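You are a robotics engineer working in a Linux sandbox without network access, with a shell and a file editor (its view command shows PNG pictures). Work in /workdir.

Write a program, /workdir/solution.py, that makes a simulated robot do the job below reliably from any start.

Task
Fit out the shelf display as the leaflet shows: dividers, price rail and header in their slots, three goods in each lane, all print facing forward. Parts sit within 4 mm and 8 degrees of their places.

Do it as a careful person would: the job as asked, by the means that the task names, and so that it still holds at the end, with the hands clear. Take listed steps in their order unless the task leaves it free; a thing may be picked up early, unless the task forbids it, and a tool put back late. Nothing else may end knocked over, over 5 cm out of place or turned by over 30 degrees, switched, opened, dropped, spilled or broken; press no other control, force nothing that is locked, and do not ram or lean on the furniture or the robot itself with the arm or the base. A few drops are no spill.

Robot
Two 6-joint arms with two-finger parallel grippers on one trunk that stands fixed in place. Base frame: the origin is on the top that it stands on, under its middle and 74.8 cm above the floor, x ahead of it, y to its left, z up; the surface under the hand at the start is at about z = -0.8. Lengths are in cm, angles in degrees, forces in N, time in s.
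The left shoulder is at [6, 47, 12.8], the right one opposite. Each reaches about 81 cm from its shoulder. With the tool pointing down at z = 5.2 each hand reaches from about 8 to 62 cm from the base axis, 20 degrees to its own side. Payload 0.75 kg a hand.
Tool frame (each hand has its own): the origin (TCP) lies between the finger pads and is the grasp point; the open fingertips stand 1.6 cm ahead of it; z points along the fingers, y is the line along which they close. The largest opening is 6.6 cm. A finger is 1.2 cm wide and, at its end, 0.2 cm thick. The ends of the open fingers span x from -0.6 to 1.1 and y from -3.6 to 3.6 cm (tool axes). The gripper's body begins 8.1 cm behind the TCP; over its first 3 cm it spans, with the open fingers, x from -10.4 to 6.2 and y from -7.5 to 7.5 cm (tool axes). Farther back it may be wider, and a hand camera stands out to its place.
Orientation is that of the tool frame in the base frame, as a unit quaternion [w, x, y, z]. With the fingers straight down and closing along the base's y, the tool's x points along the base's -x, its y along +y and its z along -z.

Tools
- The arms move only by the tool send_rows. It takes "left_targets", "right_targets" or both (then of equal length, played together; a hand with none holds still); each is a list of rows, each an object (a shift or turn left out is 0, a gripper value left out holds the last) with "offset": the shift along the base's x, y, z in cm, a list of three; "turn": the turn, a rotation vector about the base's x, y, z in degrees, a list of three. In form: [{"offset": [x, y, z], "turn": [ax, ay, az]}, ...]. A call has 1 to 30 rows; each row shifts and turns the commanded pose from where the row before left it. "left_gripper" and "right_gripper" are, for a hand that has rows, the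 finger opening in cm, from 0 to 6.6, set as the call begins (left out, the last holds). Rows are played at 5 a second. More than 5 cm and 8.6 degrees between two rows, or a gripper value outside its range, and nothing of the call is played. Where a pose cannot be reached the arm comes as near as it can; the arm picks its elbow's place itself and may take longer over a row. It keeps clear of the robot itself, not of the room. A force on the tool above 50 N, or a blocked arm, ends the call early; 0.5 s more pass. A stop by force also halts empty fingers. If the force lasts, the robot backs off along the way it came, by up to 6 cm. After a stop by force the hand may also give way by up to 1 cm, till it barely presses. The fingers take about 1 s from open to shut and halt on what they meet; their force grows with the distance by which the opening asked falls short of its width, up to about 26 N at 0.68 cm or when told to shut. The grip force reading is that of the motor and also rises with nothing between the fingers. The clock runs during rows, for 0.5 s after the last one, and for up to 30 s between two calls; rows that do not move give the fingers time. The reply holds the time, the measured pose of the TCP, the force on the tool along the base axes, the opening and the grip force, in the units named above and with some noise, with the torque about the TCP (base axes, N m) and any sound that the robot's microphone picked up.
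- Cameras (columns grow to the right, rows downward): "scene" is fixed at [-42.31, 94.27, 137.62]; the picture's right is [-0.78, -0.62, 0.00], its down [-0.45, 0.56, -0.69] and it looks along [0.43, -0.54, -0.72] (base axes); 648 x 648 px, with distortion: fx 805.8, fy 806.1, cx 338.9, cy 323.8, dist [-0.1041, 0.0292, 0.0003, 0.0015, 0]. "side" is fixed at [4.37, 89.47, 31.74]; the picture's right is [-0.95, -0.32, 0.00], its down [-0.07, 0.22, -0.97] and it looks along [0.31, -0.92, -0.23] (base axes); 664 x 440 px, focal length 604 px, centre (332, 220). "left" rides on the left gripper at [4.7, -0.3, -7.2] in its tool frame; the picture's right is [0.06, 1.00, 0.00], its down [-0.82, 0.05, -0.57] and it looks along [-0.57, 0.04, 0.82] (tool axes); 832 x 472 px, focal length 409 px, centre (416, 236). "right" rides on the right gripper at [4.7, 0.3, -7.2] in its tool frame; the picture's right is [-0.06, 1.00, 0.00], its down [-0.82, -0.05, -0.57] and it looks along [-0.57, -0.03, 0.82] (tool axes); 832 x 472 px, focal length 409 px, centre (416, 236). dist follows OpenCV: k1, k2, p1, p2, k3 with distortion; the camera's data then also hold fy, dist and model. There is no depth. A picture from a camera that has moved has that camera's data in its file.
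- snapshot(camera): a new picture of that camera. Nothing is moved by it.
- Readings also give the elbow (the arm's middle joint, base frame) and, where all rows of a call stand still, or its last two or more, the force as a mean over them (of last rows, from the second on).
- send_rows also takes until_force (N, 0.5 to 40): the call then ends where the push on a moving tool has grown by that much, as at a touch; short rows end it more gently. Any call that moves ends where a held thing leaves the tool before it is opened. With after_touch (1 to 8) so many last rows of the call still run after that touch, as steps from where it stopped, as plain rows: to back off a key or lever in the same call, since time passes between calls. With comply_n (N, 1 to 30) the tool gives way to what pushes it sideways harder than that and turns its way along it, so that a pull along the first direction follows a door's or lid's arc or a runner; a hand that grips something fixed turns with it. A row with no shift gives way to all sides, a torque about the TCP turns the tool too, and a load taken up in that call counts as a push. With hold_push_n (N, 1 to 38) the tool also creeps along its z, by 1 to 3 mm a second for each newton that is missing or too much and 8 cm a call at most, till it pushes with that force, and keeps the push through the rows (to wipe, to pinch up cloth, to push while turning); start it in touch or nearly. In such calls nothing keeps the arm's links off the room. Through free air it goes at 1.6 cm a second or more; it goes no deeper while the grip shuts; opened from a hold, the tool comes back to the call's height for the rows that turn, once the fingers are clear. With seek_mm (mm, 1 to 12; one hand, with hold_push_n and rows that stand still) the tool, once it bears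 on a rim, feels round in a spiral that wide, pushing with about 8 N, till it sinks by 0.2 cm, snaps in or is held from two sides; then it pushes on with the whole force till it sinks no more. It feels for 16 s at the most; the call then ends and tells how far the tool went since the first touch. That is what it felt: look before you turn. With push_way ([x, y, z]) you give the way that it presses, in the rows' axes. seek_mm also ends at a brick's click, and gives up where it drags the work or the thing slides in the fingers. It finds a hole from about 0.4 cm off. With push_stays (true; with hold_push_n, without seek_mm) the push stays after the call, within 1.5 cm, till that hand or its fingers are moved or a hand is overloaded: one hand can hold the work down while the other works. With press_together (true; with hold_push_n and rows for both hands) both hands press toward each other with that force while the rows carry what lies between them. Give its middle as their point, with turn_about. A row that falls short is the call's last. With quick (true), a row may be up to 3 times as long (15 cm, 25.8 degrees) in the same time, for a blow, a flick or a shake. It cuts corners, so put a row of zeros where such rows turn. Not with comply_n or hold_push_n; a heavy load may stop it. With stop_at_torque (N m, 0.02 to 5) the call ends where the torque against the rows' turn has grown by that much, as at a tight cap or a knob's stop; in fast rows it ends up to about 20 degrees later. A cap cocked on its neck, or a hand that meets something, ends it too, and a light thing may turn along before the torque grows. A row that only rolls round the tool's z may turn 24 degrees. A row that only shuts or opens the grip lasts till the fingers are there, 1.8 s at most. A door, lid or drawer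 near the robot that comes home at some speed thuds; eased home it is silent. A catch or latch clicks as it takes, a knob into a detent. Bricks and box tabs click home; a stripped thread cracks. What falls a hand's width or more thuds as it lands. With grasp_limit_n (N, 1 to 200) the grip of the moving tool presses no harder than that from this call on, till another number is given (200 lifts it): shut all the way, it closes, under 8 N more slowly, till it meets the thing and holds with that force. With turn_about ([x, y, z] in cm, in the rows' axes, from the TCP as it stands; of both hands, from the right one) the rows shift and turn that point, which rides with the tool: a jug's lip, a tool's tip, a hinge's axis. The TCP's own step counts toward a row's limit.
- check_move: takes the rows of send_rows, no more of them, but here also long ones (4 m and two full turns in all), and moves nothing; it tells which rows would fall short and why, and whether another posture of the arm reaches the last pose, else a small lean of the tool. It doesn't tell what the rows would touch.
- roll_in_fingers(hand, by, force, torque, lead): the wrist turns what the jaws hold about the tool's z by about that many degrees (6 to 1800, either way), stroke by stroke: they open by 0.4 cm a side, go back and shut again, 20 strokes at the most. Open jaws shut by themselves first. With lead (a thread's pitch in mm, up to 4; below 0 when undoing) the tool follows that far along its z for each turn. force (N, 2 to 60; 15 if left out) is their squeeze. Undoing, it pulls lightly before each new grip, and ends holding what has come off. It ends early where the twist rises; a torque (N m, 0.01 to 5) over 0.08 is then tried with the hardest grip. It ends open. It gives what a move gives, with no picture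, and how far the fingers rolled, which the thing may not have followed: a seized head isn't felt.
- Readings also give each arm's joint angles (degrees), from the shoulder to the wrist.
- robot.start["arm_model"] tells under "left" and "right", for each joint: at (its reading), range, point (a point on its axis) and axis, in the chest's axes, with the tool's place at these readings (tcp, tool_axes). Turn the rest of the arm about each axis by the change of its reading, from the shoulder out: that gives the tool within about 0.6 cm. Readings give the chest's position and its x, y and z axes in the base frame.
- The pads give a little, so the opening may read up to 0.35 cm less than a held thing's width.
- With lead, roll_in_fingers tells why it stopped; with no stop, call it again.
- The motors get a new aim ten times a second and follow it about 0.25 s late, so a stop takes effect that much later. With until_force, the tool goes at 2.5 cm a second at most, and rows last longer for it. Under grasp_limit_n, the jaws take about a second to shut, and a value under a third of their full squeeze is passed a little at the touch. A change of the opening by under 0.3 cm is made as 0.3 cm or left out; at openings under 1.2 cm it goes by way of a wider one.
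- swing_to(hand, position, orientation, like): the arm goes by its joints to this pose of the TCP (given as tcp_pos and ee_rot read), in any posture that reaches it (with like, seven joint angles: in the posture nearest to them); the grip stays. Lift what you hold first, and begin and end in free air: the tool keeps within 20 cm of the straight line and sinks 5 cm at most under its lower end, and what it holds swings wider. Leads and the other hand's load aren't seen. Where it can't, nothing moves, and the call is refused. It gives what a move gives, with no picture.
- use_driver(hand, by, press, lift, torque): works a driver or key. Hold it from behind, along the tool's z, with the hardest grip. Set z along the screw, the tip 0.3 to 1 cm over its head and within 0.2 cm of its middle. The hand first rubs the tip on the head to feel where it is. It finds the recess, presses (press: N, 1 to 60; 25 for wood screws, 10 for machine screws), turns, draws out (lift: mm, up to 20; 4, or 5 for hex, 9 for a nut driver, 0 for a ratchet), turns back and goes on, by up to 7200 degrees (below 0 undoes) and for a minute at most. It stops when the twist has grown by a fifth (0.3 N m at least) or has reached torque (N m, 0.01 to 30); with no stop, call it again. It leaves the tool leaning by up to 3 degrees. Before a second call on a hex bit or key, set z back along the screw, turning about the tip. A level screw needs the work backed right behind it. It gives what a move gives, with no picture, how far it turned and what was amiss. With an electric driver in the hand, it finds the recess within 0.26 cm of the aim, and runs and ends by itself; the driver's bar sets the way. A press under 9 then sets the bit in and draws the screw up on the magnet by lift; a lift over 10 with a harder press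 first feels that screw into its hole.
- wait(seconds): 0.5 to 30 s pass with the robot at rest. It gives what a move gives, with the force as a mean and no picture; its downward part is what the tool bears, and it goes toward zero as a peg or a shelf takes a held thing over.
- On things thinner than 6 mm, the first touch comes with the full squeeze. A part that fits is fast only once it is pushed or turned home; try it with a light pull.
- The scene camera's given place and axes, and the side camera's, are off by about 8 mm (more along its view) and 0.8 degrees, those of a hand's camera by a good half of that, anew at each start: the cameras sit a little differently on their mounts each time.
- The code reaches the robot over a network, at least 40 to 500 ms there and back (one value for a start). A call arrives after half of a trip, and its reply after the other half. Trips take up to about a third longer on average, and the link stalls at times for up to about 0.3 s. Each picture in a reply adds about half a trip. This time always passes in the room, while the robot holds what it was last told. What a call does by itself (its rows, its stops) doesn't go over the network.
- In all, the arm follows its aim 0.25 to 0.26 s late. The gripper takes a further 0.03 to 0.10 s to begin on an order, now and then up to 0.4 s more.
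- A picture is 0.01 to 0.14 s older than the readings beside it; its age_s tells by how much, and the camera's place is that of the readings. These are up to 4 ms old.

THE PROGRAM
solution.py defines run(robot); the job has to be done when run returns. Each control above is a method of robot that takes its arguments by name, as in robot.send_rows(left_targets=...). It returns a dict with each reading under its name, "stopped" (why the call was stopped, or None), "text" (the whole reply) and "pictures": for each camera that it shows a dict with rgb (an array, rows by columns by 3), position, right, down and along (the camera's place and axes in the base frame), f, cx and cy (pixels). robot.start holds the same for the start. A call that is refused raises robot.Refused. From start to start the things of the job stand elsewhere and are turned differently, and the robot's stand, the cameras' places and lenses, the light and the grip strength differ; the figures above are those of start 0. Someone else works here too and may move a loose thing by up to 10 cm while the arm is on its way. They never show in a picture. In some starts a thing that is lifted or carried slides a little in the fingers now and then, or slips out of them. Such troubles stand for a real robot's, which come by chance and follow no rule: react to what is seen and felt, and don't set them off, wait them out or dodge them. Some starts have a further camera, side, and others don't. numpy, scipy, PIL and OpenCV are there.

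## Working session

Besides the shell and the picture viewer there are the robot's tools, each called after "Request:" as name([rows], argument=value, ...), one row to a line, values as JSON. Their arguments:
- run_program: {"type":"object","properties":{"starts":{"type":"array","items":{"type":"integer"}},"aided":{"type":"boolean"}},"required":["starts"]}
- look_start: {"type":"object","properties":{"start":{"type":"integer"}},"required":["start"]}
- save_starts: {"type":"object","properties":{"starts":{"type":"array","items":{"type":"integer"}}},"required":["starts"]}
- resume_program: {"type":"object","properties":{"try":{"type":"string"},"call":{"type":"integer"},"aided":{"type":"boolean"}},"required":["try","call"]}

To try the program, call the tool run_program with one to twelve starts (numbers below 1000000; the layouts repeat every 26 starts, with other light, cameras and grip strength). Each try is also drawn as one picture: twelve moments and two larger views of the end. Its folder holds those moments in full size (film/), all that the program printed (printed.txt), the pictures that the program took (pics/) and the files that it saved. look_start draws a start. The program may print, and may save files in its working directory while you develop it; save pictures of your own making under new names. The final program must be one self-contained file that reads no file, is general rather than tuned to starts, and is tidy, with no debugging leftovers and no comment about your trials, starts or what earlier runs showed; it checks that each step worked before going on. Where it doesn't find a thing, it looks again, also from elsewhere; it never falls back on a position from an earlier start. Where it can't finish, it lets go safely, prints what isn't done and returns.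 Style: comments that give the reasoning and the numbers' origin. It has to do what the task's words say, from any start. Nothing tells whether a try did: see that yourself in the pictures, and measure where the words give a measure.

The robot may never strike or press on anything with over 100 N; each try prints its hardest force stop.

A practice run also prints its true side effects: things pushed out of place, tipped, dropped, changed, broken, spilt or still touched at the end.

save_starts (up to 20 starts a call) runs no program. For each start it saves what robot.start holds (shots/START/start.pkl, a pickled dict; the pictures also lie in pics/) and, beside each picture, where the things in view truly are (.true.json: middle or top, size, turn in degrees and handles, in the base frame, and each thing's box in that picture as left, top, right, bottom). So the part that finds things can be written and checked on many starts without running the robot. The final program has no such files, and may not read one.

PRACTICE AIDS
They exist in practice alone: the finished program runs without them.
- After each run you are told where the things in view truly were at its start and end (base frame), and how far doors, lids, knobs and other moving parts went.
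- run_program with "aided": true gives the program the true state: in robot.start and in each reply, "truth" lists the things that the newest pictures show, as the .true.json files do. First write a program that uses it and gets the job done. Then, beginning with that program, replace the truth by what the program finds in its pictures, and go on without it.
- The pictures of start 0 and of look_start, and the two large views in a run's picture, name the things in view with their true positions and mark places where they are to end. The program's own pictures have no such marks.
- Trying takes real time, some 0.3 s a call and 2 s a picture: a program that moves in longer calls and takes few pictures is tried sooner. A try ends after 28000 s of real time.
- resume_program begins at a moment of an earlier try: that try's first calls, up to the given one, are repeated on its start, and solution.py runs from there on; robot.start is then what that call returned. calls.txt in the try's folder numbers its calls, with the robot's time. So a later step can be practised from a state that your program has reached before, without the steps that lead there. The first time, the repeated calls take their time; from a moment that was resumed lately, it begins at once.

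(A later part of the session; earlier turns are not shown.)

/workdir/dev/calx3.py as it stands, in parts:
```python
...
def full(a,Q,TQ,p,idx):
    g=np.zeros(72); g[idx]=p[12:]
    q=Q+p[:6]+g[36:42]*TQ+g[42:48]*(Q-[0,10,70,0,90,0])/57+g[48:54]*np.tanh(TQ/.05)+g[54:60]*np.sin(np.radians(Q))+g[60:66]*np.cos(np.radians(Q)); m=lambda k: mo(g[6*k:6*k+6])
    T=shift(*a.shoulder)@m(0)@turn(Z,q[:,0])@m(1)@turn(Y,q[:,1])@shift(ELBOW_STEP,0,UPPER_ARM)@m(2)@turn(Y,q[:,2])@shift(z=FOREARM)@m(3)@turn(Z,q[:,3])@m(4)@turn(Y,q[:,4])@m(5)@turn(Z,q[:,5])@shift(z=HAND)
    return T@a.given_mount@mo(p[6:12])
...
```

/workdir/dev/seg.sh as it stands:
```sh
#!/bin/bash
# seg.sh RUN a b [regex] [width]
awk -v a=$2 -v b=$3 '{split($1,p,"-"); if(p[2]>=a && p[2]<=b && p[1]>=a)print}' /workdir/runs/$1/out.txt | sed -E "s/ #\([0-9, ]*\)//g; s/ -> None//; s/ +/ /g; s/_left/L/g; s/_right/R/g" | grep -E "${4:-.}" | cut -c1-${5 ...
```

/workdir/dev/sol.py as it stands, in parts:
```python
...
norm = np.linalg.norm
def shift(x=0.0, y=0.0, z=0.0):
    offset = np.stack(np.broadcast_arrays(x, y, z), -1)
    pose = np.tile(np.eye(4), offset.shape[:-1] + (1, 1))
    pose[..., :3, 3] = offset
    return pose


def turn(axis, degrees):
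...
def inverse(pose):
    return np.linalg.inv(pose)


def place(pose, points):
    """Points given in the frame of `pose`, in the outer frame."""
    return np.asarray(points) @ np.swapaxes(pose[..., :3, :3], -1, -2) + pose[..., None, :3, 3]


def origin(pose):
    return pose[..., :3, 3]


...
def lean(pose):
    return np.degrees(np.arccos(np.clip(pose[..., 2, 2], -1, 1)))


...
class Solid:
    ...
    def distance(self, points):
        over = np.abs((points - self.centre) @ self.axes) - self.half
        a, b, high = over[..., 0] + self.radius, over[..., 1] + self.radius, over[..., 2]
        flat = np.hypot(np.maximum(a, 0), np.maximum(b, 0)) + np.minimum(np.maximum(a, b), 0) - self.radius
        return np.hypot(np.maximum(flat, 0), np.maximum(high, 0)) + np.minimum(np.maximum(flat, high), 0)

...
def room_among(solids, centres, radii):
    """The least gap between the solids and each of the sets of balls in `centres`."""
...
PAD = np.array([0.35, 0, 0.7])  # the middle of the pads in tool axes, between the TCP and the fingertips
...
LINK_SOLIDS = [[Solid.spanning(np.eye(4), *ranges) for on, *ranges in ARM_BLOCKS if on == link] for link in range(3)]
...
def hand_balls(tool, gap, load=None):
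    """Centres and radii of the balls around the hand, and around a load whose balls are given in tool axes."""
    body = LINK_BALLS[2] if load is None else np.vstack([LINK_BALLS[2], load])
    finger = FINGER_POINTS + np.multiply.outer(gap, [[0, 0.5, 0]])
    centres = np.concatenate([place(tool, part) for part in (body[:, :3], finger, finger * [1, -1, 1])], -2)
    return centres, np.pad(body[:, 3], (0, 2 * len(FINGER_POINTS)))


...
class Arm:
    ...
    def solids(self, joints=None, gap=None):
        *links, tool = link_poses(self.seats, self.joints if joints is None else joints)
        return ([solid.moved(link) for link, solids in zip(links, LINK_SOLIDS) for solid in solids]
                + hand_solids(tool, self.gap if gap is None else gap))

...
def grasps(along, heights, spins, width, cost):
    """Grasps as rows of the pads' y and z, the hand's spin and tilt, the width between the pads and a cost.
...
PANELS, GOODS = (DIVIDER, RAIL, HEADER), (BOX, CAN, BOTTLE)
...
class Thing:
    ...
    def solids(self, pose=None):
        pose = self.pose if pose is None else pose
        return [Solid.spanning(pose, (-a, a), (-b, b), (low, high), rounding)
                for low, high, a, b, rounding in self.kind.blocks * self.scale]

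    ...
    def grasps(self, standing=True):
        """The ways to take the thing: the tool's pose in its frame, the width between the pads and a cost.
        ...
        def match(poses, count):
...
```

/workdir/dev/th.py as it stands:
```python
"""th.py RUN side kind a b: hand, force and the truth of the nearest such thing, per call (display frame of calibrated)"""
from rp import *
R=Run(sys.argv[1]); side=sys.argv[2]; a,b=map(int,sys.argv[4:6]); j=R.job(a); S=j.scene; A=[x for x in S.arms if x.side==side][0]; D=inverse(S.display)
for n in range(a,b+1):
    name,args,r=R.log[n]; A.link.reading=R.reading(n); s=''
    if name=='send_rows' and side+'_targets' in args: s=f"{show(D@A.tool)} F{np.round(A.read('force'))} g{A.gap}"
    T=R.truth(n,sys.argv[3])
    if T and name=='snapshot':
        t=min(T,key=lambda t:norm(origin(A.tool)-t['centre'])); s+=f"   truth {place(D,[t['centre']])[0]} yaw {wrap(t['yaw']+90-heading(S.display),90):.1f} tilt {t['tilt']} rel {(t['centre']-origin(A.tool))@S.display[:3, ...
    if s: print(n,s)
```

```bash
cd /workdir/dev; ./seg.sh 034_start69 920 1052 'fit|locate|close_on|take|inspect|last_look|hand_over' 170 | head -40; python3 th.py 034_start69 right header 926 937 | cut -c1-150;  python3 th.py 034_start69 left header 956 995 | cut -c1-150; sed -n '/def settle/,/^    def [a-z]*(self[^)]*):$/p' src/c_arm.py | head -50
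```

```text
 920-920 locate box<30.91 -18.32 1.16 h-13.2 l0.0> [917R,920R] [35] -> [0.451,0.543,0.006,True] <30.83 -18.34 1.18 h-12.3 l0.0> 
 920-920 locate box<35.79 -19.56 1.20 h-14.1 l0.0> [917R,920R] [35] -> [0.497,0.564,0.006,True] <35.81 -19.56 1.18 h-13.9 l0.0> 
 920-920 locate box<26.12 -17.26 1.18 h-13.7 l0.0> [917R,920R] [35] -> [0.497,0.486,-0.012,True] <26.09 -17.29 1.18 h-13.7 l0.0> 
 920-920 locate bottle<38.68 -7.09 1.26 h-13.4 l0.0> [917R,920R] [33] -> [0.627,0.322,-0.026,True] <38.73 -7.10 1.28 h-14.0 l0.0> 
 920-920 locate bottle<33.86 -5.93 1.27 h-16.3 l0.0> [917R,920R] [33] -> [0.616,0.297,-0.017,True] <33.89 -5.94 1.26 h-16.1 l0.0> 
 920-920 locate can<37.17 -13.23 1.24 h-12.5 l0.0> [917R,920R] [35] -> [0.612,0.095,0.010,True] <37.20 -13.25 1.25 h-12.7 l0.0> 
 920-920 locate can<32.40 -12.27 1.27 h-13.3 l0.0> [917R,920R] [35] -> [0.642,0.128,-0.000,True] <32.39 -12.26 1.27 h-13.3 l0.0> 
 925-925 locate header<50.61 13.35 3.11 h-13.2 l0.3> [922L,925L] [35] -> [0.671,0.649,0.043,True] <50.58 13.35 3.17 h-13.8 l0.2> 
 920-925 inspect header<50.61 13.35 3.11 h-13.2 l0.3> (0.6s)
 933-933 fit header<50.58 13.35 3.17 h-13.8 l0.2> [933R] [35] -> 0.750 <50.54 13.39 3.17 h-13.1 l0.1> 
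 932-933 last_look right header<50.58 13.35 3.17 h-13.8 l0.2> 
 925-936 take header<50.58 13.35 3.17 h-13.8 l0.2> [right,<0.00 -4.63 14.66 h-90.0 l120.0>,0.288,0.444] -> !! Setback('something holds the right hand up') 
 951-951 locate box<30.83 -18.34 1.18 h-12.3 l0.0> [942R,944R,948R,951R] [35] -> [0.621,0.558,-0.000,True] <30.85 -18.33 1.14 h-12.0 l0.0> 
 951-951 locate box<35.79 -19.56 1.20 h-14.1 l0.0> [942R,944R,948R,951R] [35] -> [0.590,0.544,0.013,True] <35.80 -19.55 1.16 h-13.8 l0.0> 
 951-951 locate box<26.12 -17.26 1.18 h-13.7 l0.0> [942R,944R,948R,951R] [35] -> [0.528,0.515,-0.008,True] <26.12 -17.23 1.19 h-13.1 l0.0> 
 951-951 locate bottle<38.68 -7.09 1.26 h-13.4 l0.0> [942R,944R,948R,951R] [33] -> [0.512,0.367,-0.012,True] <38.70 -7.04 1.25 h-13.5 l0.0> 
 951-951 locate bottle<28.95 -4.79 1.27 h-13.2 l0.0> [942R,944R,948R,951R] [33] -> [0.444,0.344,-0.020,True] <28.96 -4.77 1.26 h-13.0 l0.0> 
 951-951 locate bottle<33.86 -5.93 1.27 h-16.3 l0.0> [942R,944R,948R,951R] [33] -> [0.498,0.301,-0.038,True] <33.89 -5.94 1.26 h-16.1 l0.0> 
 951-951 locate can<37.17 -13.23 1.24 h-12.5 l0.0> [942R,944R,948R,951R] [35] -> [0.582,0.032,0.015,True] <37.18 -13.22 1.24 h-12.5 l0.0> 
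 951-951 locate can<32.40 -12.27 1.27 h-13.3 l0.0> [942R,944R,948R,951R] [35] -> [0.540,-0.049,-0.027,True] <32.42 -12.25 1.27 h-13.3 l0.0> 
 951-951 locate can<27.56 -11.12 1.24 h-12.6 l0.0> [942R,944R,948R,951R] [35] -> [0.531,0.005,-0.021,True] <27.53 -11.15 1.24 h-12.6 l0.0> 
 956-956 locate header<50.54 13.39 3.17 h-13.1 l0.1> [953L,956L] [35] -> [0.676,0.645,0.047,True] <50.56 13.37 3.19 h-13.6 l0.2> 
 951-956 inspect header<50.54 13.39 3.17 h-13.1 l0.1> 
 962-962 fit header<50.56 13.37 3.19 h-13.6 l0.2> [962L] [35] -> 0.680 <50.50 13.36 3.20 h-13.4 l0.2> 
 961-962 last_look left header<50.56 13.37 3.19 h-13.6 l0.2> 
 956-964 take header<50.56 13.37 3.19 h-13.6 l0.2> [left,<0.00 0.78 14.52 h90.0 l110.0>,0.288,0.000] -> !! Setback('something holds the left hand up') 
 975-975 locate box<30.83 -18.34 1.18 h-12.3 l0.0> [968R,970R,972R,975R] [35] -> [0.567,0.560,0.011,True] <30.83 -18.33 1.16 h-12.1 l0.0> 
 975-975 locate box<35.79 -19.56 1.20 h-14.1 l0.0> [968R,970R,972R,975R] [35] -> [0.573,0.541,0.007,True] <35.76 -19.54 1.16 h-13.6 l0.0> 
 975-975 locate box<26.12 -17.26 1.18 h-13.7 l0.0> [968R,970R,972R,975R] [35] -> [0.517,0.545,0.002,True] <26.08 -17.23 1.20 h-12.2 l0.0> 
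 975-975 locate bottle<38.68 -7.09 1.26 h-13.4 l0.0> [968R,970R,972R,975R] [33] -> [0.494,0.349,-0.035,True] <38.62 -7.06 1.26 h-14.0 l0.0> 
 975-975 locate bottle<28.95 -4.79 1.27 h-13.2 l0.0> [968R,970R,972R,975R] [33] -> [0.490,0.371,-0.006,True] <28.93 -4.74 1.26 h-13.1 l0.0> 
 975-975 locate bottle<33.86 -5.93 1.27 h-16.3 l0.0> [968R,970R,972R,975R] [33] -> [0.486,0.331,-0.044,True] <33.85 -5.92 1.27 h-16.3 l0.0> 
 975-975 locate can<37.17 -13.23 1.24 h-12.5 l0.0> [968R,970R,972R,975R] [35] -> [0.553,0.019,0.011,True] <37.17 -13.22 1.24 h-12.5 l0.0> 
 975-975 locate can<32.40 -12.27 1.27 h-13.3 l0.0> [968R,970R,972R,975R] [35] -> [0.500,-0.033,-0.007,True] <32.40 -12.23 1.27 h-13.3 l0.0> 
 975-975 locate can<27.56 -11.12 1.24 h-12.6 l0.0> [968R,970R,972R,975R] [35] -> [0.551,-0.015,-0.024,True] <27.51 -11.13 1.26 h-12.5 l0.0> 
 980-980 locate header<50.50 13.36 3.20 h-13.4 l0.2> [978L,980L] [35] -> [0.608,0.632,0.044,True] <50.48 13.33 3.18 h-13.7 l1.8> 
 975-980 inspect header<50.50 13.36 3.20 h-13.4 l0.2> 
 984-984 fit header<50.48 13.33 3.18 h-13.7 l1.8> [984L] [35] -> 0.643 <50.40 13.25 3.18 h-13.5 l1.8> 
 983-984 last_look left header<50.48 13.33 3.18 h-13.7 l1.8> 
 988-989 close_on header<50.40 13.25 3.18 h-13.5 l1.8> [left,<0.00 8.45 14.80 h90.0 l130.0>,0.288,1.778] 
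926 <4.80 -2.96 15.98 h145.6 l170.4> F[-2. -3. -1.] g1.99
929 <5.69 6.60 18.87 h129.5 l151.4> F[-3. -2. -1.] g1.99
930 <11.35 13.09 27.01 h-91.3 l120.2> F[-4. -3. -1.] g1.99
931 <11.45 13.15 27.09 h-89.5 l119.7> F[-4. -3. -1.] g1.99
932 <11.89 23.99 20.41 h-91.1 l120.1> F[-5. -6. -2.] g1.99
933    truth [11.43 29.31  8.75] yaw 0.2 tilt 0 rel [ -0.46   5.32 -11.66] ft [0.4, 19.6]
934 <11.65 24.16 19.31 h-89.5 l121.0> F[-4. -3. -0.] g1.99
935 <11.63 24.17 18.86 h-88.8 l121.7> F[-5. -6. -1.] g1.99
936 <11.66 24.18 18.77 h-89.0 l121.6> F[-6. -5. -2.] g1.99
956    truth [11.43 29.31  8.75] yaw 0.2 tilt 0 rel [ 10.11  14.56 -14.13] ft [0.4, 19.6]
957 <1.36 14.71 22.91 h-81.1 l122.6> F[-0.  2.  0.] g1.99
958 <3.40 21.97 14.54 h97.1 l173.9> F[-5.  6. -2.] g1.99
959 <8.80 25.72 22.63 h123.8 l128.6> F[-6.  2. -2.] g1.99
960 <11.65 29.75 28.43 h89.6 l110.6> F[-7.  2. -2.] g1.99
961 <11.95 29.89 22.66 h91.2 l109.9> F[0. 0. 1.] g1.99
962    truth [11.43 29.31  8.75] yaw 0.2 tilt 0 rel [ -0.52  -0.58 -13.91] ft [0.4, 19.6]
963 <11.89 29.91 20.91 h90.7 l110.0> F[ 0. -0.  1.] g1.99
964 <11.81 29.88 17.47 h92.1 l109.4> F[2. 1. 8.] g1.99
966 <11.76 29.90 21.55 h91.2 l109.6> F[ 0.  0. -3.] g1.99
968    truth [11.14 29.24  8.75] yaw 0.2 tilt 2 rel [ -0.62  -0.66 -12.8 ] ft [0.4, 19.6]
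970    truth [11.14 29.24  8.75] yaw 0.2 tilt 2 rel [ -0.62  -0.66 -12.81] ft [0.4, 19.6]
972    truth [11.14 29.24  8.75] yaw 0.2 tilt 2 rel [ -0.62  -0.66 -12.81] ft [0.4, 19.6]
975    truth [11.14 29.24  8.75] yaw 0.2 tilt 2 rel [ -0.62  -0.66 -12.82] ft [0.4, 19.6]
976 <11.80 29.92 21.79 h91.8 l109.7> F[ 1. -1. -2.] g6.58
977 <-0.88 33.72 24.77 h-168.3 l121.6> F[ 4. -1.  0.] g6.58
978    truth [11.14 29.24  8.75] yaw 0.2 tilt 2 rel [ 12.02  -4.47 -16.02] ft [0.4, 19.6]
979 <3.99 18.06 20.40 h-59.2 l155.0> F[-3.  6. -2.] g6.58
980    truth [11.14 29.24  8.75] yaw 0.2 tilt 2 rel [  7.15  11.18 -11.65] ft [0.4, 19.6]
981 <4.09 17.95 20.43 h-60.4 l154.8> F[-1.  1.  1.] g2.02
982 <11.44 37.55 27.85 h94.8 l129.8> F[-4.  0. -2.] g2.02
983 <11.41 37.66 21.70 h94.7 l130.4> F[ 5. -1.  1.] g2.02
984    truth [11.14 29.24  8.75] yaw 0.2 tilt 2 rel [ -0.27  -8.42 -12.95] ft [0.4, 19.6]
985 <11.25 37.40 20.92 h94.3 l129.9> F[ 4. -1.  1.] g2.02
986 <11.40 37.46 16.92 h94.5 l130.1> F[1. 0. 1.] g2.02
987 <11.43 37.46 16.72 h94.1 l130.1> F[ 2. -1.  2.] g2.02
988 <11.35 37.38 16.74 h93.6 l129.9> F[5. 0. 1.] g2.02
989 <11.27 37.37 16.72 h93.0 l130.0> F[-0.  1. -1.] g0.2
990 <11.19 37.02 18.49 h89.2 l132.1> F[ -2.  -3. -19.] g0.22
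991 <11.24 37.18 24.79 h88.0 l130.8> F[1. 0. 1.] g0.0
994    truth [11.43 29.31  8.75] yaw 0.2 tilt 0 rel [  0.2   -7.87 -16.04] ft [0.4, 19.6]
    def settle(self, tool, point=(0, 0, 0), within=0.1):
        """Glide to `tool`, and mend what is left until `point`, which rides with it, is in place."""
        lag, misses = copy.deepcopy(self.lag), []
        while len(misses) < 6:
            misses.append((place(self.tool, [point]) - place(tool, [point])) * [1, 1, 0.6])
            if (norm(misses[-1]) < within * (0.9 + 0.1 * len(misses))
                    and norm(rotation_between(self.tool, tool)) < 0.7 + 3 * within):
                return
            # In free air mending moves end within 2 mm or so, now on this side and now on that.
            lasting = min(norm(np.mean(misses[-3:], 0)), norm(misses[-1])) if len(misses) > 3 else 0
            if lasting > 0.6 or self.pressed and (lasting > 0.25 or len(misses) > 1 and norm(misses[-1]) > 0.6):
                self.lag = lag
                raise Setback(f"something holds the {self.side} hand up")
            self.glide(tool)

    def grip(self, gap, **options):
```

```bash
cd /workdir/dev; grep -h -E "^ *[0-9]+-[0-9]+ +pick header" ../runs/0{2[5-9],3[0-9]}_*/out.txt | sed -E 's/.*pick header<[^>]*> //; s/\(.*s\)//' | cut -c1-130 | awk '{print}' | sed -E 's/\[(left|right),<0.00 //' | sort -n | head -90; cat src/j_plan.py | sed -n 1,140p
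```

```text
-4.63 14.66 h-90.0 l120.0>,0.288,0.444] -> !! Setback('something holds the right hand up') 
-4.62 14.65 h-90.0 l120.0>,0.288,0.444] -> None 
0.72 14.50 h90.0 l140.0>,0.280,0.000] -> None 
0.72 14.75 h90.0 l140.0>,0.285,0.000] -> None 
0.72 14.77 h90.0 l140.0>,0.285,0.000] -> None 
0.72 14.78 h90.0 l140.0>,0.286,0.000] -> None 
0.72 14.78 h90.0 l140.0>,0.286,0.000] -> None 
0.72 14.78 h90.0 l140.0>,0.286,0.000] -> None 
0.72 15.05 h90.0 l140.0>,0.291,0.000] -> None 
0.72 15.08 h90.0 l140.0>,0.291,0.000] -> None 
0.76 14.23 h90.0 l130.0>,0.277,0.000] -> None 
0.76 14.24 h90.0 l130.0>,0.278,0.000] -> None 
0.76 14.63 h90.0 l130.0>,0.285,0.000] -> None 
0.76 14.68 h90.0 l130.0>,0.286,0.000] -> None 
0.76 14.90 h90.0 l130.0>,0.290,0.000] -> None 
0.76 14.91 h90.0 l130.0>,0.291,0.000] -> None 
0.76 15.58 h90.0 l130.0>,0.304,0.000] -> None 
0.76 15.63 h90.0 l130.0>,0.305,0.000] -> None 
0.76 15.64 h90.0 l130.0>,0.305,0.000] -> None 
0.78 14.52 h90.0 l110.0>,0.288,0.000] -> !! Setback('something holds the left hand up') 
2.57 14.39 h90.0 l140.0>,0.278,0.111] -> None 
2.57 14.40 h90.0 l140.0>,0.278,0.111] -> None 
2.62 15.37 h90.0 l150.0>,0.295,0.111] -> None 
2.62 15.41 h90.0 l150.0>,0.296,0.111] -> None 
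2.63 14.81 h90.0 l140.0>,0.286,0.111] -> None 
2.63 14.82 h90.0 l140.0>,0.286,0.111] -> None 
2.67 14.39 h90.0 l100.0>,0.288,0.111] -> None 
2.67 15.72 h90.0 l150.0>,0.302,0.111] -> None 
2.67 15.76 h90.0 l150.0>,0.303,0.111] -> None 
2.79 16.07 h90.0 l140.0>,0.311,0.111] -> None 
2.80 16.13 h90.0 l140.0>,0.312,0.111] -> None 
2.84 15.97 h90.0 l130.0>,0.312,0.111] -> None 
2.86 16.63 h90.0 l140.0>,0.322,0.111] -> None 
2.87 16.64 h90.0 l140.0>,0.322,0.111] -> None 
4.68 15.06 h90.0 l130.0>,0.294,0.444] -> None 
4.68 15.07 h90.0 l130.0>,0.294,0.444] -> None 
4.75 15.14 h90.0 l120.0>,0.298,0.444] -> None 
4.76 15.16 h90.0 l120.0>,0.298,0.444] -> None 
4.94 15.87 h90.0 l120.0>,0.312,0.444] -> None 
4.95 15.89 h90.0 l120.0>,0.313,0.444] -> None 
5.07 16.54 h90.0 l130.0>,0.323,0.444] -> None 
6.31 14.47 h90.0 l140.0>,0.279,1.000] -> None 
8.45 14.80 h90.0 l130.0>,0.288,1.778] -> !! Setback('the left arm stopped: stopped in row 7 (left hand): the held thin


# ---------------------------------------------------------------------------
# Choosing grips. Where no one grip serves both for taking a part and for putting
# it in place, goods are set down and taken anew, and panels change hands in the air.
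# ---------------------------------------------------------------------------

RISES = np.array([0, 4.5, 8, 12, 17.0])  # out of a slot, over a divider, and at last over all goods
BACK_OFF = 5.5  # takes the fingertips well clear of a panel
# Costs only rank the choices: a hand tilted by 50 degrees costs 1, and so do 3 mm of room or a metre's way.
RELAY_COST = 3.0  # as much as a hand tilted by 60 degrees at both ends

Grip = namedtuple("Grip", "arm grasp width cost")  # `grasp` is the tool's pose in the part's frame
Plan = namedtuple("Plan", "cost first station second", defaults=(np.inf, None, None, None))


def cheapest_first(costs):
    return np.argsort(costs)[:np.isfinite(costs).sum()]


def posture_costs(arm, tools, required, solids, gaps, strict=True):
    """What each column of tool poses costs the arm; infinite unless the first `required` poses can be had."""
    joints = arm.joints_for(tools, passes=1)
    reach = joint_room(joints)
    usable = np.flatnonzero((reach[:required] > 3 * strict).all(0))
    room = np.full(tools.shape[1], -1.0)
    if len(usable):
        room[usable] = arm.room(joints[:2, usable], solids, gaps[usable]).min(0) + 0.25 * (not strict)
    # Tilted with its camera on top, the hand still sees what it takes, so that way is the cheaper.
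    tilt = (180 - lean(tools[0])) / np.where(tools[0, :, Z, X] > 0, 50, 28)
    costs = tilt**2 + 0.3 / np.maximum(room, 0.05) + 4 / np.maximum(reach[0], 1) + 0.6 * (reach < 2).sum(0)
    return np.where(room > 0.05, costs, np.inf)


class Planner:
    def __init__(self, scene):
        self.scene, self.random = scene, np.random.default_rng(1)
        self.failures = []  # arms and tool poses that have led to a setback

    def costs(self, thing, grips, poses, in_air=False, strict=True):
        """What it costs to take or leave the thing with each grip, at one pose or at one for each."""
        scene, costs = self.scene, np.full(len(grips), np.inf)
        arms, grasps, widths, _ = map(np.array, zip(*grips))
        tools = poses @ grasps
        askew = np.abs(tools[:, Z, Y]) * (not in_air)  # beside a thing that rests, the pads had best be level
        for arm in scene.arms:
            own = (arms == arm) & (askew < 0.6)
            if own.any() and in_air:
                solids = [solid.grown(MARGIN) for solid in scene.obstacles(thing) + scene.goods_layer]
                way = tools[own] @ shift(z=-np.array([[0], [BACK_OFF]]))
                costs[own] = posture_costs(arm, way, 2, solids, widths[own] + 4)
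            elif own.any():
                way, required = shift(z=RISES[:, None]) @ tools[own], 2 if thing.kind is HEADER else 3
                costs[own] = posture_costs(arm, way, required, scene.obstacles(thing), widths[own] + 0.8, strict)
        for arm, tool in self.failures:
            costs += 1.5 * (arms == arm) * np.exp(-(stride(tools, tool) / 12)**2)
        return costs + 5 * askew

    def carrying(self, grips, starts, ends):
        """What it costs to carry the thing between these poses with each grip."""
        arms, grasps, _, _ = map(np.array, zip(*grips))
        costs = np.zeros(len(grips))
        for arm in set(arms):
            own = arms == arm
            costs[own] = travel(*(arm.joints_for((poses @ grasps)[own], passes=0) for poses in (starts, ends))) / 100
        return np.nan_to_num(costs**2, nan=np.inf)

    def grips(self, thing, pose, standing=True):
        """All grips on the thing, and what they cost with it at this pose."""
        every = [Grip(arm, *each) for each in thing.grasps(standing) for arm in self.scene.arms]
        return every, self.costs(thing, every, pose) + [grip.cost for grip in every]

    def first_grips(self, thing, standing=True):
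        if holder := self.scene.holder(thing):
            return [holder.grip_used._replace(grasp=inverse(holder.hold))], np.zeros(1)
        return self.grips(thing, thing.pose, standing)

    def plan(self, thing, goal):
        """The best way to get the thing to `goal`, from where it rests or as it is held."""
        if thing.kind in GOODS and room_among(self.scene.parts(thing), thing.points(200, goal), 0) < -0.5:
            return Plan()
        plan = self.cheapest(thing, goal)
        return plan if np.isfinite(plan.cost) or not thing.fallen else self.lay_over(thing, goal)

    def lay_over(self, good, goal):
        """A way to lay a fallen good down in the open, so that it can be stood up from there."""
        firsts, taking = self.first_grips(good, standing=False)
        if not np.isfinite(taking).any():
            return Plan()
        spots, costs = self.stations(good, 2000)
        chosen = self.random.choice(cheapest_first(taking), len(spots))
        firsts = [firsts[k] for k in chosen]
        # It comes to lie with the pads level, on one or the other of the two sides that they leave free.
        spins = np.array([np.degrees(np.arctan2(*grip.grasp[:2, Y])) for grip in firsts])
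        depths = good.kind.blocks[0, 2:4] @ [np.cos(np.radians(spins))**2, np.sin(np.radians(spins))**2]
        stations = (spots @ shift(z=depths * good.scale) @ turn(Y, self.random.choice([-90, 90], len(spots)))
                    @ turn(Z, spins) @ inverse(good.middle))
        costs += (RELAY_COST + taking[chosen] + self.costs(good, firsts, stations)
                  + self.carrying(firsts, good.pose, stations))
        costs[room_among(self.scene.screens(good), good.outline(stations), 0) < MARGIN] = np.inf
        best, laid = Plan(), copy.copy(good)
        for k in cheapest_first(costs)[:8]:
            laid.pose = stations[k]
            onward = self.cheapest(laid, goal)
            if costs[k] + onward.cost < best.cost:
                best = Plan(costs[k] + onward.cost, firsts[k], stations[k], onward.first)
        return best

    def cheapest(self, thing, goal):
        """The cheapest way with one grip, or with one change of grips."""
        # A panel goes into its slots best from an upright hand at its middle.
        care = 3 if thing.kind in PANELS else 1
        firsts, taking = self.first_grips(thing)
        every, leaving = self.grips(thing, goal)
        leaving *= care
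        if self.scene.holder(thing):
            direct = care * (firsts[0].cost + self.costs(thing, firsts, goal, strict=False))
        else:
            direct = taking + leaving
        # A good that lies is first stood up in the open, as it may swivel in the fingers on the way.
        direct += np.inf if thing.fallen and lean(thing.pose) > 30 else self.carrying(firsts, thing.pose, goal)
        best = Plan(direct.min(), firsts[direct.argmin()])
        if best.cost > taking.min() + leaving.min() + RELAY_COST:
            best = min(best, self.relay(thing, goal, firsts, taking, every, leaving), key=lambda plan: plan.cost)
        return best

    def relay(self, thing, goal, firsts, taking, seconds, leaving):
        """The cheapest of many random ways to change from one of the first grips to one of the second."""
        in_air, count = thing.kind in PANELS, 2500
        rows, columns = cheapest_first(taking)[:80], cheapest_first(leaving)[:80]
        firsts, seconds = [firsts[k] for k in rows], [seconds[k] for k in columns]
        pairs = taking[rows, None] + leaving[columns]
        if in_air:
            arms, grasps, _, _ = map(np.array, zip(*seconds))
            balls = hand_balls(grasps, 3.0)
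            for row, first in zip(pairs, firsts):
                row[(arms == first.arm) | (room_among(hand_solids(first.grasp, 3.0), *balls) < 0.8)] = np.inf
        if not np.isfinite(pairs).any():
            return Plan()
        odds = np.exp((pairs.min() - pairs.ravel()) / 1.5)
```

```bash
cd /workdir/dev; grep -n "def grasps" -A48 src/f_things.py; grep -n "HAND\|FINGER" src/c_arm.py | head -20; sed -n '/^HAND/,/^$/p' src/c_arm.py
```

```text
98:def grasps(along, heights, spins, width, cost):
99-    """Grasps as rows of the pads' y and z, the hand's spin and tilt, the width between the pads and a cost.
100-
101-    The hand tilts about the line along which the pads close, so they stay flat on the part.
102-    """
103-    y, z, spin, tilt = grid(along, heights, spins, np.arange(-90, 91, 10))
104-    return np.c_[y, z, spin, tilt, np.full(len(y), width), cost + (y / 6)**2]
105-
106-
107-class Kind:
108-    """What is the same for all parts of one sort."""
109-
110-    def __init__(self, name, count, shape, blocks, grasp_rows):
111-        self.name, self.count, self.shape = name, count, shape
112-        self.blocks = np.array(blocks, float)  # each: z range, half sizes in x and y, rounding
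113-        self.bottom, self.height = self.blocks[0, 0], self.blocks[-1, 1]
114-        self.grasps = np.vstack(grasp_rows)
115-
116-
117-def panel(name, count, tint, length, height, tab_place, tab_length, grasp_rows, cover=lambda x, y, z: 1.0):
118-    """A sheet 3 mm thick with two tabs 2 cm wide, `tab_place` to either side of its middle."""
119-    inner, outer, tip = tab_place - 1, tab_place + 1, 0.1 - tab_length
120-    half = [(inner, 0), (inner, tip), (outer, tip), (outer, 0), (length / 2, 0), (length / 2, height)]
121-    rim = half + [(-y, z) for y, z in half[::-1]]
122-    shape = Shape(tint, [[(x, y, z) for y, z in rim] for x in (-0.15, 0.15)], cover)
123-    return Kind(name, count, shape, [(-tab_length, height, 0.15, length / 2, 0)], grasp_rows)
124-
125-
126-# Spins of the hand: the pads on a part's front and back, on its sides, or any way round it.
127-FACES, SIDES, AROUND = (90, -90), (0, 180), np.arange(0, 360, 15)
128-# Panels are pinched just under their top edge. Goods are best taken above their middle, so that they hang upright.
129-DIVIDER = panel("divider", 4, WHITE, 15.4, 5.0, 5.0, 1.1, [grasps(np.linspace(-6, 6, 7), [3.4], FACES, 0.3, 0)])
130-RAIL = panel("price rail", 1, YELLOW, 20.4, 2.8, LANE, 1.1, [grasps(np.linspace(-8.8, 8.8, 9), [1.7], FACES, 0.3, 0)])
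131-HEADER = panel("header", 1, RED, 20.4, 17.0, LANE, 3.0, [grasps(np.linspace(-8, 8, 9), [15.2], FACES, 0.3, 0)],
132-               header_cover)
133-BOX_CORNERS = ((2.3, -2.6), (2.3, 2.6), (-2.3, 2.6), (-2.3, -2.6))
134-BOX = Kind("box", 3, Shape(BLUE, [[(x, y, z) for x, y in BOX_CORNERS] for z in (0, 10)], box_cover),
135-           [(0, 10, 2.3, 2.6, 0)],
136-           [grasps([0], [7.3], SIDES, 5.2, 0), grasps([0], [7.3], FACES, 4.6, 0),
137-            grasps([0], [5, 8.5], SIDES, 5.2, 0.7), grasps([0], [5, 8.5], FACES, 4.6, 0.7)])
138-CAN_PROFILE = ((2.4, 0.03), (2.38, 0.27), (2.34, 4.3), (2.34, 10.1), (2.4, 11.7), (2.4, 11.97))
139-CAN = Kind("can", 3, Shape(ORANGE, [oval(radius, radius, z, CAN_LABEL) for radius, z in CAN_PROFILE], can_cover),
140-           [(0, 12, 2.4, 2.4, 2.4)], [grasps([0], [9.7], AROUND, 4.8, 0), grasps([0], [6, 10.6], AROUND, 4.8, 0.7)])
141-CAN.shape.pierce(origin(turn(Z, np.arange(30, 360, 60)) @ shift(0.9, 0, 11.97)), 0.15)  # they show how it is turned
142-BOTTLE = Kind("bottle", 3, Shape(GREEN, [oval(2.23, 2.43, z, BOTTLE_LABEL, 3) for z in (0.2, 3.2, 7.65, 8.7)]
143-                                 + [oval(1.33, 1.33, z, BOTTLE_LABEL) for z in (11.45, 13.35)], bottle_cover),
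144-              [(0, 9.2, 2.25, 2.45, 1.5), (9.2, 10.8, 1.9, 2.0, 1.6), (10.8, 14.2, 1.33, 1.33, 1.33)],
145-              [grasps([0], [7.4], SIDES, 4.9, 0), grasps([0], [7.4], FACES, 4.5, 0),
146-               grasps([0], [12.5], AROUND, 2.65, 3),  # by the cap, where there is no room beside it
--
213:    def grasps(self, standing=True):
214-        """The ways to take the thing: the tool's pose in its frame, the width between the pads and a cost.
215-
216-        With `standing`, these are only the ways by which a good can be stood on its foot.
217-        """
218-        y, z, spin, tilt, width, cost = self.kind.grasps.T
219-        poses = shift(0, y * self.scale, z * self.scale) @ turn(Z, spin) @ turn(Y, 180 - tilt) @ shift(*-PAD)
220-        centres, radii = hand_balls(poses, width)
221-        usable = ((centres[..., Z] - radii).min(-1) > 0.5) | (self.kind in PANELS or not standing)
222-        if self.kind in GOODS:  # the hand's body has to pass the far end
223-            usable &= room_among(self.solids(shift()), centres[:, radii > 0], radii[radii > 0]) > -0.5
224-        if not self.fallen:
225-            return list(zip(poses[usable], width[usable] * self.scale, cost[usable]))
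226-        # A lying good may have to be taken above its middle, where the fingertips can't get down beside it.
227-        # The farther from its centre of weight it is taken, the likelier it swings down.
228-        body, lying = self.kind.blocks[0, 1], 60 < lean(self.pose) < 120
229-        foot_up = shift(z=body * self.scale) @ turn(X, 180)
230-        ends = [(shift(), z, usable), (foot_up, body - z, usable & (z < body) & (not standing))]
231-        return [(shift(*up * self.pose[Z, :3]) @ end @ poses[k], width[k] * self.scale,
232-                 2 * up + ((height[k] - 5.5) / 2)**2)
233-                for up in (0, 0.5, 1.3 if self.kind is BOX else 0.7)[:3 if lying else 1]
234-                for end, height, chosen in ends for k in np.flatnonzero(chosen)]
235-
236-    def points(self, count=40, pose=None):
237-        return place(self.pose if pose is None else pose, self.kind.shape.points[:count] * self.scale)
238-
239-    def outline(self, pose):
240-        """A few dozen points along the thing's edges."""
241-        return place(pose, self.kind.shape.rim * self.scale)
242-
243-    def matcher(self, views, screens, slack=0.0):
244-        """A function that tells for poses, from -1 to 1, how well the colours in the views bear them out.
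245-
246-        Without `slack` the poses are to be near the present one. With it they may be anywhere,
247-        and count as right if they are within about that many cm.
248-        """
249-        shape = self.kind.shape
250-        cover = shape.cover.clip(0.1, 0.9)
251-        # Log odds against a background that has the tint in one pixel of ten.
252-        plain, tinted = np.log([(1 - cover) / 0.9, cover / 0.1]) / np.log(9)
253-        evidence = []
254-        for view in views:
255-            # What is hidden is judged once, on a coarse net of rays.
256-            rows, columns = np.mgrid[6:view.lens.size[1]:12, 6:view.lens.size[0]:12]
257-            rays = view.lens.rays(np.c_[columns.ravel(), rows.ravel()])
258-            ends = place(view.pose, rays * (100 if slack else norm(self.points().mean(0) - origin(view.pose))))
259-            like = cv2.dilate(view.tinted(shape.tint), np.ones([2 * int(slack * view.lens.focal[0] / 70) + 1] * 2))
260-            clear = cv2.resize(np.float32(view.sees(ends, screens).reshape(rows.shape)), like.shape[::-1])
261-            evidence.append((view, like, clear * view.area[::2, ::2]))
23:FINGER_SECTIONS = np.array([(1.58, -0.15, 1.1, 0.0, 0.2), (-3.7, -2.2, 2.6, 0.3, 2.6), (-7.0, -2.3, 2.7, 0.3, 2.7)])
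28:    sections = np.vstack([np.linspace(*FINGER_SECTIONS[:2], 8), np.linspace(*FINGER_SECTIONS[1:], 3)[1:]])
36:FINGER_POINTS = finger_points()
42:    finger = FINGER_POINTS + np.multiply.outer(gap, [[0, 0.5, 0]])
44:    return centres, np.pad(body[:, 3], (0, 2 * len(FINGER_POINTS)))
49:    sections = np.vstack([np.linspace(*FINGER_SECTIONS[:2], 4), FINGER_SECTIONS[2]])
```

```bash
cd /workdir/dev; sed -n 1,60p src/c_arm.py; cat > t50.py <<'EOF'
from sol import *
np.set_printoptions(linewidth=200,precision=1,suppress=True)
for kind in PANELS:
    t=Thing(kind,1.0,shift()) if 0 else None
EOF
sed -n '/^class Thing/,/def grasps/p' src/f_things.py
```

```text
# ---------------------------------------------------------------------------
# The arms: their shape, their limits, and how to get soft joints with friction
# to where they are wanted.
# ---------------------------------------------------------------------------

WIDEST = 6.6
PAD = np.array([0.35, 0, 0.7])  # the middle of the pads in tool axes, between the TCP and the fingertips
# Inside the joints' ranges, and away from the stretched elbow and the straight wrist.
JOINT_LOW = np.array([-172, -100, 26, -172, 12, -172])
JOINT_HIGH = np.array([172, 66, 172, 172, 123, 172])

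# Blocks around the arm, measured in pictures from the other hand: link, x, y and z range.
ARM_BLOCKS = [(0, (-2, 2), (-2, 2), (8, 30)),                  # upper arm
              (0, (1.5, 8), (-5, 5), (28, 32)),                # elbow
              (1, (-3, 3), (-3, 3), (2, 32)),                  # forearm
              (2, (-3.2, 3.2), (-3.2, 3.2), (-22, -13)),       # wrist
              (2, (-11.7, 1.7), (-2.4, 2.4), (-13.7, -9.3)),   # motor and bracket
              (2, (-2.8, 2.6), (-7.5, 7.5), (-10, -7.5)),      # the fingers' runner
              (2, (2.5, 7), (-1.5, 1.5), (-9.8, -6.8))]        # camera
# Cross sections of a finger: z, its x range, and its y range counted from the pad.
FINGER_SECTIONS = np.array([(1.58, -0.15, 1.1, 0.0, 0.2), (-3.7, -2.2, 2.6, 0.3, 2.6), (-7.0, -2.3, 2.7, 0.3, 2.7)])


def finger_points():
    """Points along the long edges of the finger on the +y side."""
    sections = np.vstack([np.linspace(*FINGER_SECTIONS[:2], 8), np.linspace(*FINGER_SECTIONS[1:], 3)[1:]])
    return np.array([(x, y, z) for z, back, front, inner, outer in sections for x, y in
                     ((back, inner), (back, outer), ((back + front) / 2, outer), (front, outer), (front, inner))])


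LINK_SOLIDS = [[Solid.spanning(np.eye(4), *ranges) for on, *ranges in ARM_BLOCKS if on == link] for link in range(3)]
LINK_BALLS = [np.vstack([solid.balls() for solid in solids]) for solids in LINK_SOLIDS]
SHOULDER = Solid.spanning(np.eye(4), (-3.5, 3.5), (-5.5, 5.5), (-4, 30), 2.0)
FINGER_POINTS = finger_points()


def hand_balls(tool, gap, load=None):
    """Centres and radii of the balls around the hand, and around a load whose balls are given in tool axes."""
    body = LINK_BALLS[2] if load is None else np.vstack([LINK_BALLS[2], load])
    finger = FINGER_POINTS + np.multiply.outer(gap, [[0, 0.5, 0]])
    centres = np.concatenate([place(tool, part) for part in (body[:, :3], finger, finger * [1, -1, 1])], -2)
    return centres, np.pad(body[:, 3], (0, 2 * len(FINGER_POINTS)))


def hand_solids(tool, gap):
    solids = [solid.moved(tool) for solid in LINK_SOLIDS[2]]
    sections = np.vstack([np.linspace(*FINGER_SECTIONS[:2], 4), FINGER_SECTIONS[2]])
    for side, (thin, (z, back, front, _, outer)) in itertools.product((1, -1), zip(sections, sections[1:])):
        across = sorted((side * gap / 2, side * (gap / 2 + outer)))
        solids.append(Solid.spanning(tool, (back, front), across, (z, thin[0])))
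    return solids


def outreach(joints):
    """How far upper arm and forearm reach out sideways, as shares of their lengths."""
    return np.sin(np.radians(np.stack([joints[..., 1] + UPPER_SLANT, joints[..., 1] + joints[..., 2]], -1)))


class Thing:
    def __init__(self, kind, pose, scale):
        self.kind, self.pose, self.scale = kind, pose, scale
        self.home = pose  # where it was last taken from
        self.sure = False  # whether it has been seen so well that its front is certain
        self.placed = False  # whether it has been seen right in its place, where the next row will hide its print
        self.tumbled = False  # whether it has fallen, so that it may be the other way up than it seems
        self.suspect = False  # whether it may have moved since it was last measured

    @property
    def fallen(self):
        return self.kind in GOODS and lean(self.pose) > 5

    @property
    def least_agreement(self):
        # A part's edges agree by 0.45 and more, those of other things in its place by 0.3 at most.
        # With its lit top turned away, a good lacks its clearest edges.
        return 0.33 if lean(self.pose) < 60 else 0.24

    @property
    def middle(self):
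        """From the thing's foot to its middle."""
        return shift(z=self.kind.shape.points[:, Z].mean() * self.scale)

    @property
    def flips(self):
        """The thing as it is, and end for end."""
        return self.middle @ turn(X, [0, 180]) @ inverse(self.middle)

    def solids(self, pose=None):
        pose = self.pose if pose is None else pose
        return [Solid.spanning(pose, (-a, a), (-b, b), (low, high), rounding)
                for low, high, a, b, rounding in self.kind.blocks * self.scale]

    def balls(self, pose):
        return np.vstack([solid.balls() for solid in self.solids(pose)])

    def grasps(self, standing=True):
```

```bash
cd /workdir/dev; cat > t50.py <<'EOF'
from sol import *
import re,glob
np.set_printoptions(linewidth=200,precision=1,suppress=True)
C={}
for kind in PANELS:
    y,z,spin,tilt,w,c=kind.grasps.T
    poses=shift(0,y,z)@turn(Z,spin)@turn(Y,180-tilt)@shift(*-PAD)
    L=kind.blocks[0,3]; top=np.c_[np.zeros(100),np.linspace(-L,L,100),np.full(100,kind.height)]
    pts=np.vstack([top-[0,0,k] for k in (0,.7,1.4,2.1,2.8)])
    room=np.array([min(s.distance(place(inverse(p),pts)).min() for s in LINK_SOLIDS[2]) for p in poses])
    t=Thing(kind,shift(),1.0); centres,radii=hand_balls(poses,w)
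    r2=room_among(t.solids(shift()), centres[:, radii > 0], radii[radii > 0])
    C[kind.name]=(poses,room,r2,y,tilt,spin)
    m=spin==90
    print(kind.name); 
    for yy in np.unique(y): print(f'{yy:5.1f}',room[m&(y==yy)][[0,1,2,3,4,14,15,16,17,18]],r2[m&(y==yy)][[0,1,2,3,4,14,15,16,17,18]])
U=Counter()
for f in glob.glob('/workdir/runs/0[23]*/out.txt'):
    for l in open(f):
        m=re.match(r' *\d+-\d+ +(take|close_on) (divider|price rail|header)<.*?> \[(\w+),<([-\d.]+) ([-\d.]+) ([-\d.]+) h([-\d.]+) l([\d.]+)>,([\d.]+),.*-> (.{0,30})',l)
        if not m or (m[1]=='take' and 'holds' not in m[10]): continue
        poses,room,r2,y,tilt,spin=C[m[2]]; s=float(m[9])/.3
        k=np.argmin(norm(origin(poses)-np.array([float(m[i]) for i in (4,5,6)])/s)+abs(lean(poses)-float(m[8])))
        if room[k]<1.5: U[(m[2],y[k].round(1),tilt[k],spin[k],room[k].round(1),r2[k].round(1),m[10][:24].split('(0')[0].strip())]+=1
for k,v in sorted(U.items(),key=lambda x:x[0][4]): print(*k,v)
EOF
python3 t50.py
```

```text
divider
 -6.0 [-2.1 -2.2 -2.2 -2.2 -1.5  5.7  5.9  6.1  6.1  5.9] [-2.9 -2.9 -2.9 -2.5 -1.8  3.   3.   3.   3.   3. ]
 -4.0 [-1.7 -1.8 -1.5 -0.9  0.   3.8  3.9  4.1  4.1  3.9] [-2.3 -2.3 -1.8 -1.4 -0.5  3.   3.   3.   3.   3. ]
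 -2.0 [-1.2 -1.2 -1.2 -0.2  1.3  2.1  1.9  2.1  2.1  2. ] [-1.8 -1.8 -1.8 -0.2  1.1  1.8  1.9  1.9  1.8  1.3]
  0.0 [0.5 0.3 0.4 0.7 1.4 0.6 0.  0.2 0.1 0.5] [ 0.1  0.1  0.1  0.4  1.4  0.1 -0.1 -0.  -0.2 -0.7]
  2.0 [ 1.9  2.2  2.3  2.5  2.8 -1.  -1.4 -1.4 -1.2 -1.2] [ 1.9  1.9  2.1  2.1  2.4 -1.4 -2.1 -2.  -2.1 -2.1]
  4.0 [ 3.8  3.8  4.   4.2  4.3 -1.3 -1.5 -1.5 -1.2 -1.7] [ 3.   3.   3.   3.   3.  -1.7 -2.1 -2.1 -2.1 -2.3]
  6.0 [ 5.8  5.6  5.5  5.5  5.5 -1.3 -1.5 -1.5 -1.2 -2.1] [ 3.   3.   3.   3.   3.  -1.7 -2.1 -2.1 -2.1 -2.9]
price rail
 -8.8 [-3.2 -2.2 -2.2 -2.2 -2.1  6.1  6.2  6.4  6.4  6.1] [-4.1 -2.9 -2.9 -2.9 -2.9  3.   3.   3.   3.   3. ]
 -6.6 [-3.1 -2.2 -2.2 -2.2 -2.2  4.1  4.   4.2  4.2  3.9] [-3.8 -2.9 -2.9 -2.9 -2.9  3.   3.   3.   3.   3. ]
 -4.4 [-2.1 -2.2 -2.2 -2.1 -1.9  2.3  1.9  2.   2.   1.8] [-2.9 -2.9 -2.9 -2.9 -1.7  2.   1.9  1.9  1.7  1.3]
 -2.2 [-2.2 -2.2 -2.  -1.3 -0.2  0.7  0.  -0.2 -0.2  0.2] [-2.9 -2.6 -2.4 -1.2 -0.8  0.3 -0.3 -0.3 -0.5 -0.7]
  0.0 [-1.2 -1.2 -1.   0.3  1.5 -0.9 -1.5 -1.5 -1.2 -1.2] [-1.8 -1.8 -1.3  0.1  1.1 -1.2 -1.8 -2.1 -2.1 -1.8]
  2.2 [ 0.2  0.1  0.3  0.7  1.8 -1.  -1.5 -1.5 -1.2 -2.2] [-0.2 -0.1 -0.1  0.6  1.9 -1.2 -2.1 -2.1 -2.1 -2.9]
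  4.4 [ 2.   2.3  2.4  2.6  3.  -0.9 -1.4 -1.4 -1.2 -2.1] [ 2.   2.   2.1  2.2  2.7 -1.2 -2.1 -2.1 -2.1 -2.9]
  6.6 [ 4.   4.1  4.4  4.5  4.7 -0.9 -1.5 -1.5 -1.3 -3.1] [ 3.   3.   3.   3.   3.  -1.2 -2.1 -2.1 -2.1 -3.8]
  8.8 [ 6.2  6.1  6.   6.   6.1 -1.  -1.5 -1.5 -1.3 -3.1] [ 3.   3.   3.   3.   3.  -1.2 -2.1 -2.1 -2.1 -4.1]
header
 -8.0 [-3.2 -2.5 -2.2 -2.2 -2.1  5.1  5.4  5.5  5.6  5.4] [-4.1 -3.1 -2.9 -2.9 -2.9  3.   3.   3.   3.   3. ]
 -6.0 [-2.5 -2.5 -2.2 -2.1 -2.2  3.2  3.4  3.6  3.6  3.5] [-3.2 -3.  -2.9 -2.9 -2.9  3.   3.   3.   3.   2.8]
 -4.0 [-2.1 -2.2 -2.2 -2.1 -2.   1.6  1.4  1.6  1.6  1.7] [-2.9 -2.9 -2.9 -2.9 -2.   1.3  1.4  1.4  1.3  0.8]
 -2.0 [-2.2 -2.2 -2.1 -1.5 -0.5  0.1 -0.4 -0.3 -0.3  0. ] [-2.8 -2.8 -2.2 -1.8 -1.  -0.4 -0.6 -0.6 -0.7 -1.2]
  0.0 [-1.2 -1.2 -1.2 -0.3  1.  -1.5 -1.5 -1.5 -1.2 -1.2] [-1.8 -1.8 -1.8 -0.4  0.7 -1.9 -2.1 -2.1 -2.1 -2.1]
  2.0 [ 0.  -0.2 -0.1  0.2  1.1 -1.4 -1.5 -1.5 -1.2 -2.2] [-0.4 -0.4 -0.4 -0.1  1.1 -1.9 -2.1 -2.1 -2.1 -2.8]
  4.0 [ 1.3  1.8  1.8  1.9  2.3 -1.4 -1.4 -1.4 -1.2 -2.1] [ 1.4  1.4  1.6  1.5  1.9 -1.9 -2.1 -2.1 -2.1 -2.9]
  6.0 [ 3.3  3.2  3.5  3.7  3.8 -1.5 -1.5 -1.4 -1.9 -2.5] [ 3.   3.   3.   3.   3.  -1.9 -2.1 -2.1 -2.4 -3.2]
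  8.0 [ 5.3  5.1  5.   5.   5.1 -1.4 -1.5 -1.5 -1.9 -3.1] [ 3.   3.   3.   3.   3.  -1.9 -2.1 -2.1 -2.5 -4.1]
header -8.0 -80.0 90.0 -2.5 -3.1 None 1
header -8.0 -60.0 90.0 -2.2 -2.9 None 5
header -8.0 -60.0 90.0 -2.2 -2.9 !! Setback('something ho 1
price rail -8.8 -50.0 90.0 -2.1 -2.9 None 28
header -8.0 -50.0 90.0 -2.1 -2.9 None 14
divider -6.0 -50.0 90.0 -1.5 -1.8 None 12
header -8.0 -40.0 90.0 -1.3 -1.6 None 18
price rail -8.8 -40.0 90.0 -0.8 -0.9 None 14
divider -6.0 -40.0 90.0 -0.0 -0.6 None 27
header -8.0 -30.0 90.0 0.8 1.1 None 5
```

```bash
cd /workdir/dev; sed -i 's|for i in (4,5,6)\])/s)|for i in (4,5,6)])/s,axis=-1)|; s/^    for yy in/    for yy in [] and/' t50.py; python3 t50.py
```

```text
divider
price rail
header
header 0.0 -70.0 90.0 -1.2 -1.8 !! Setback('something ho 1
header 2.0 -80.0 90.0 -0.2 -0.4 None 1
header 0.0 -50.0 90.0 1.0 0.7 None 9
header 2.0 -50.0 90.0 1.1 1.1 None 1
```

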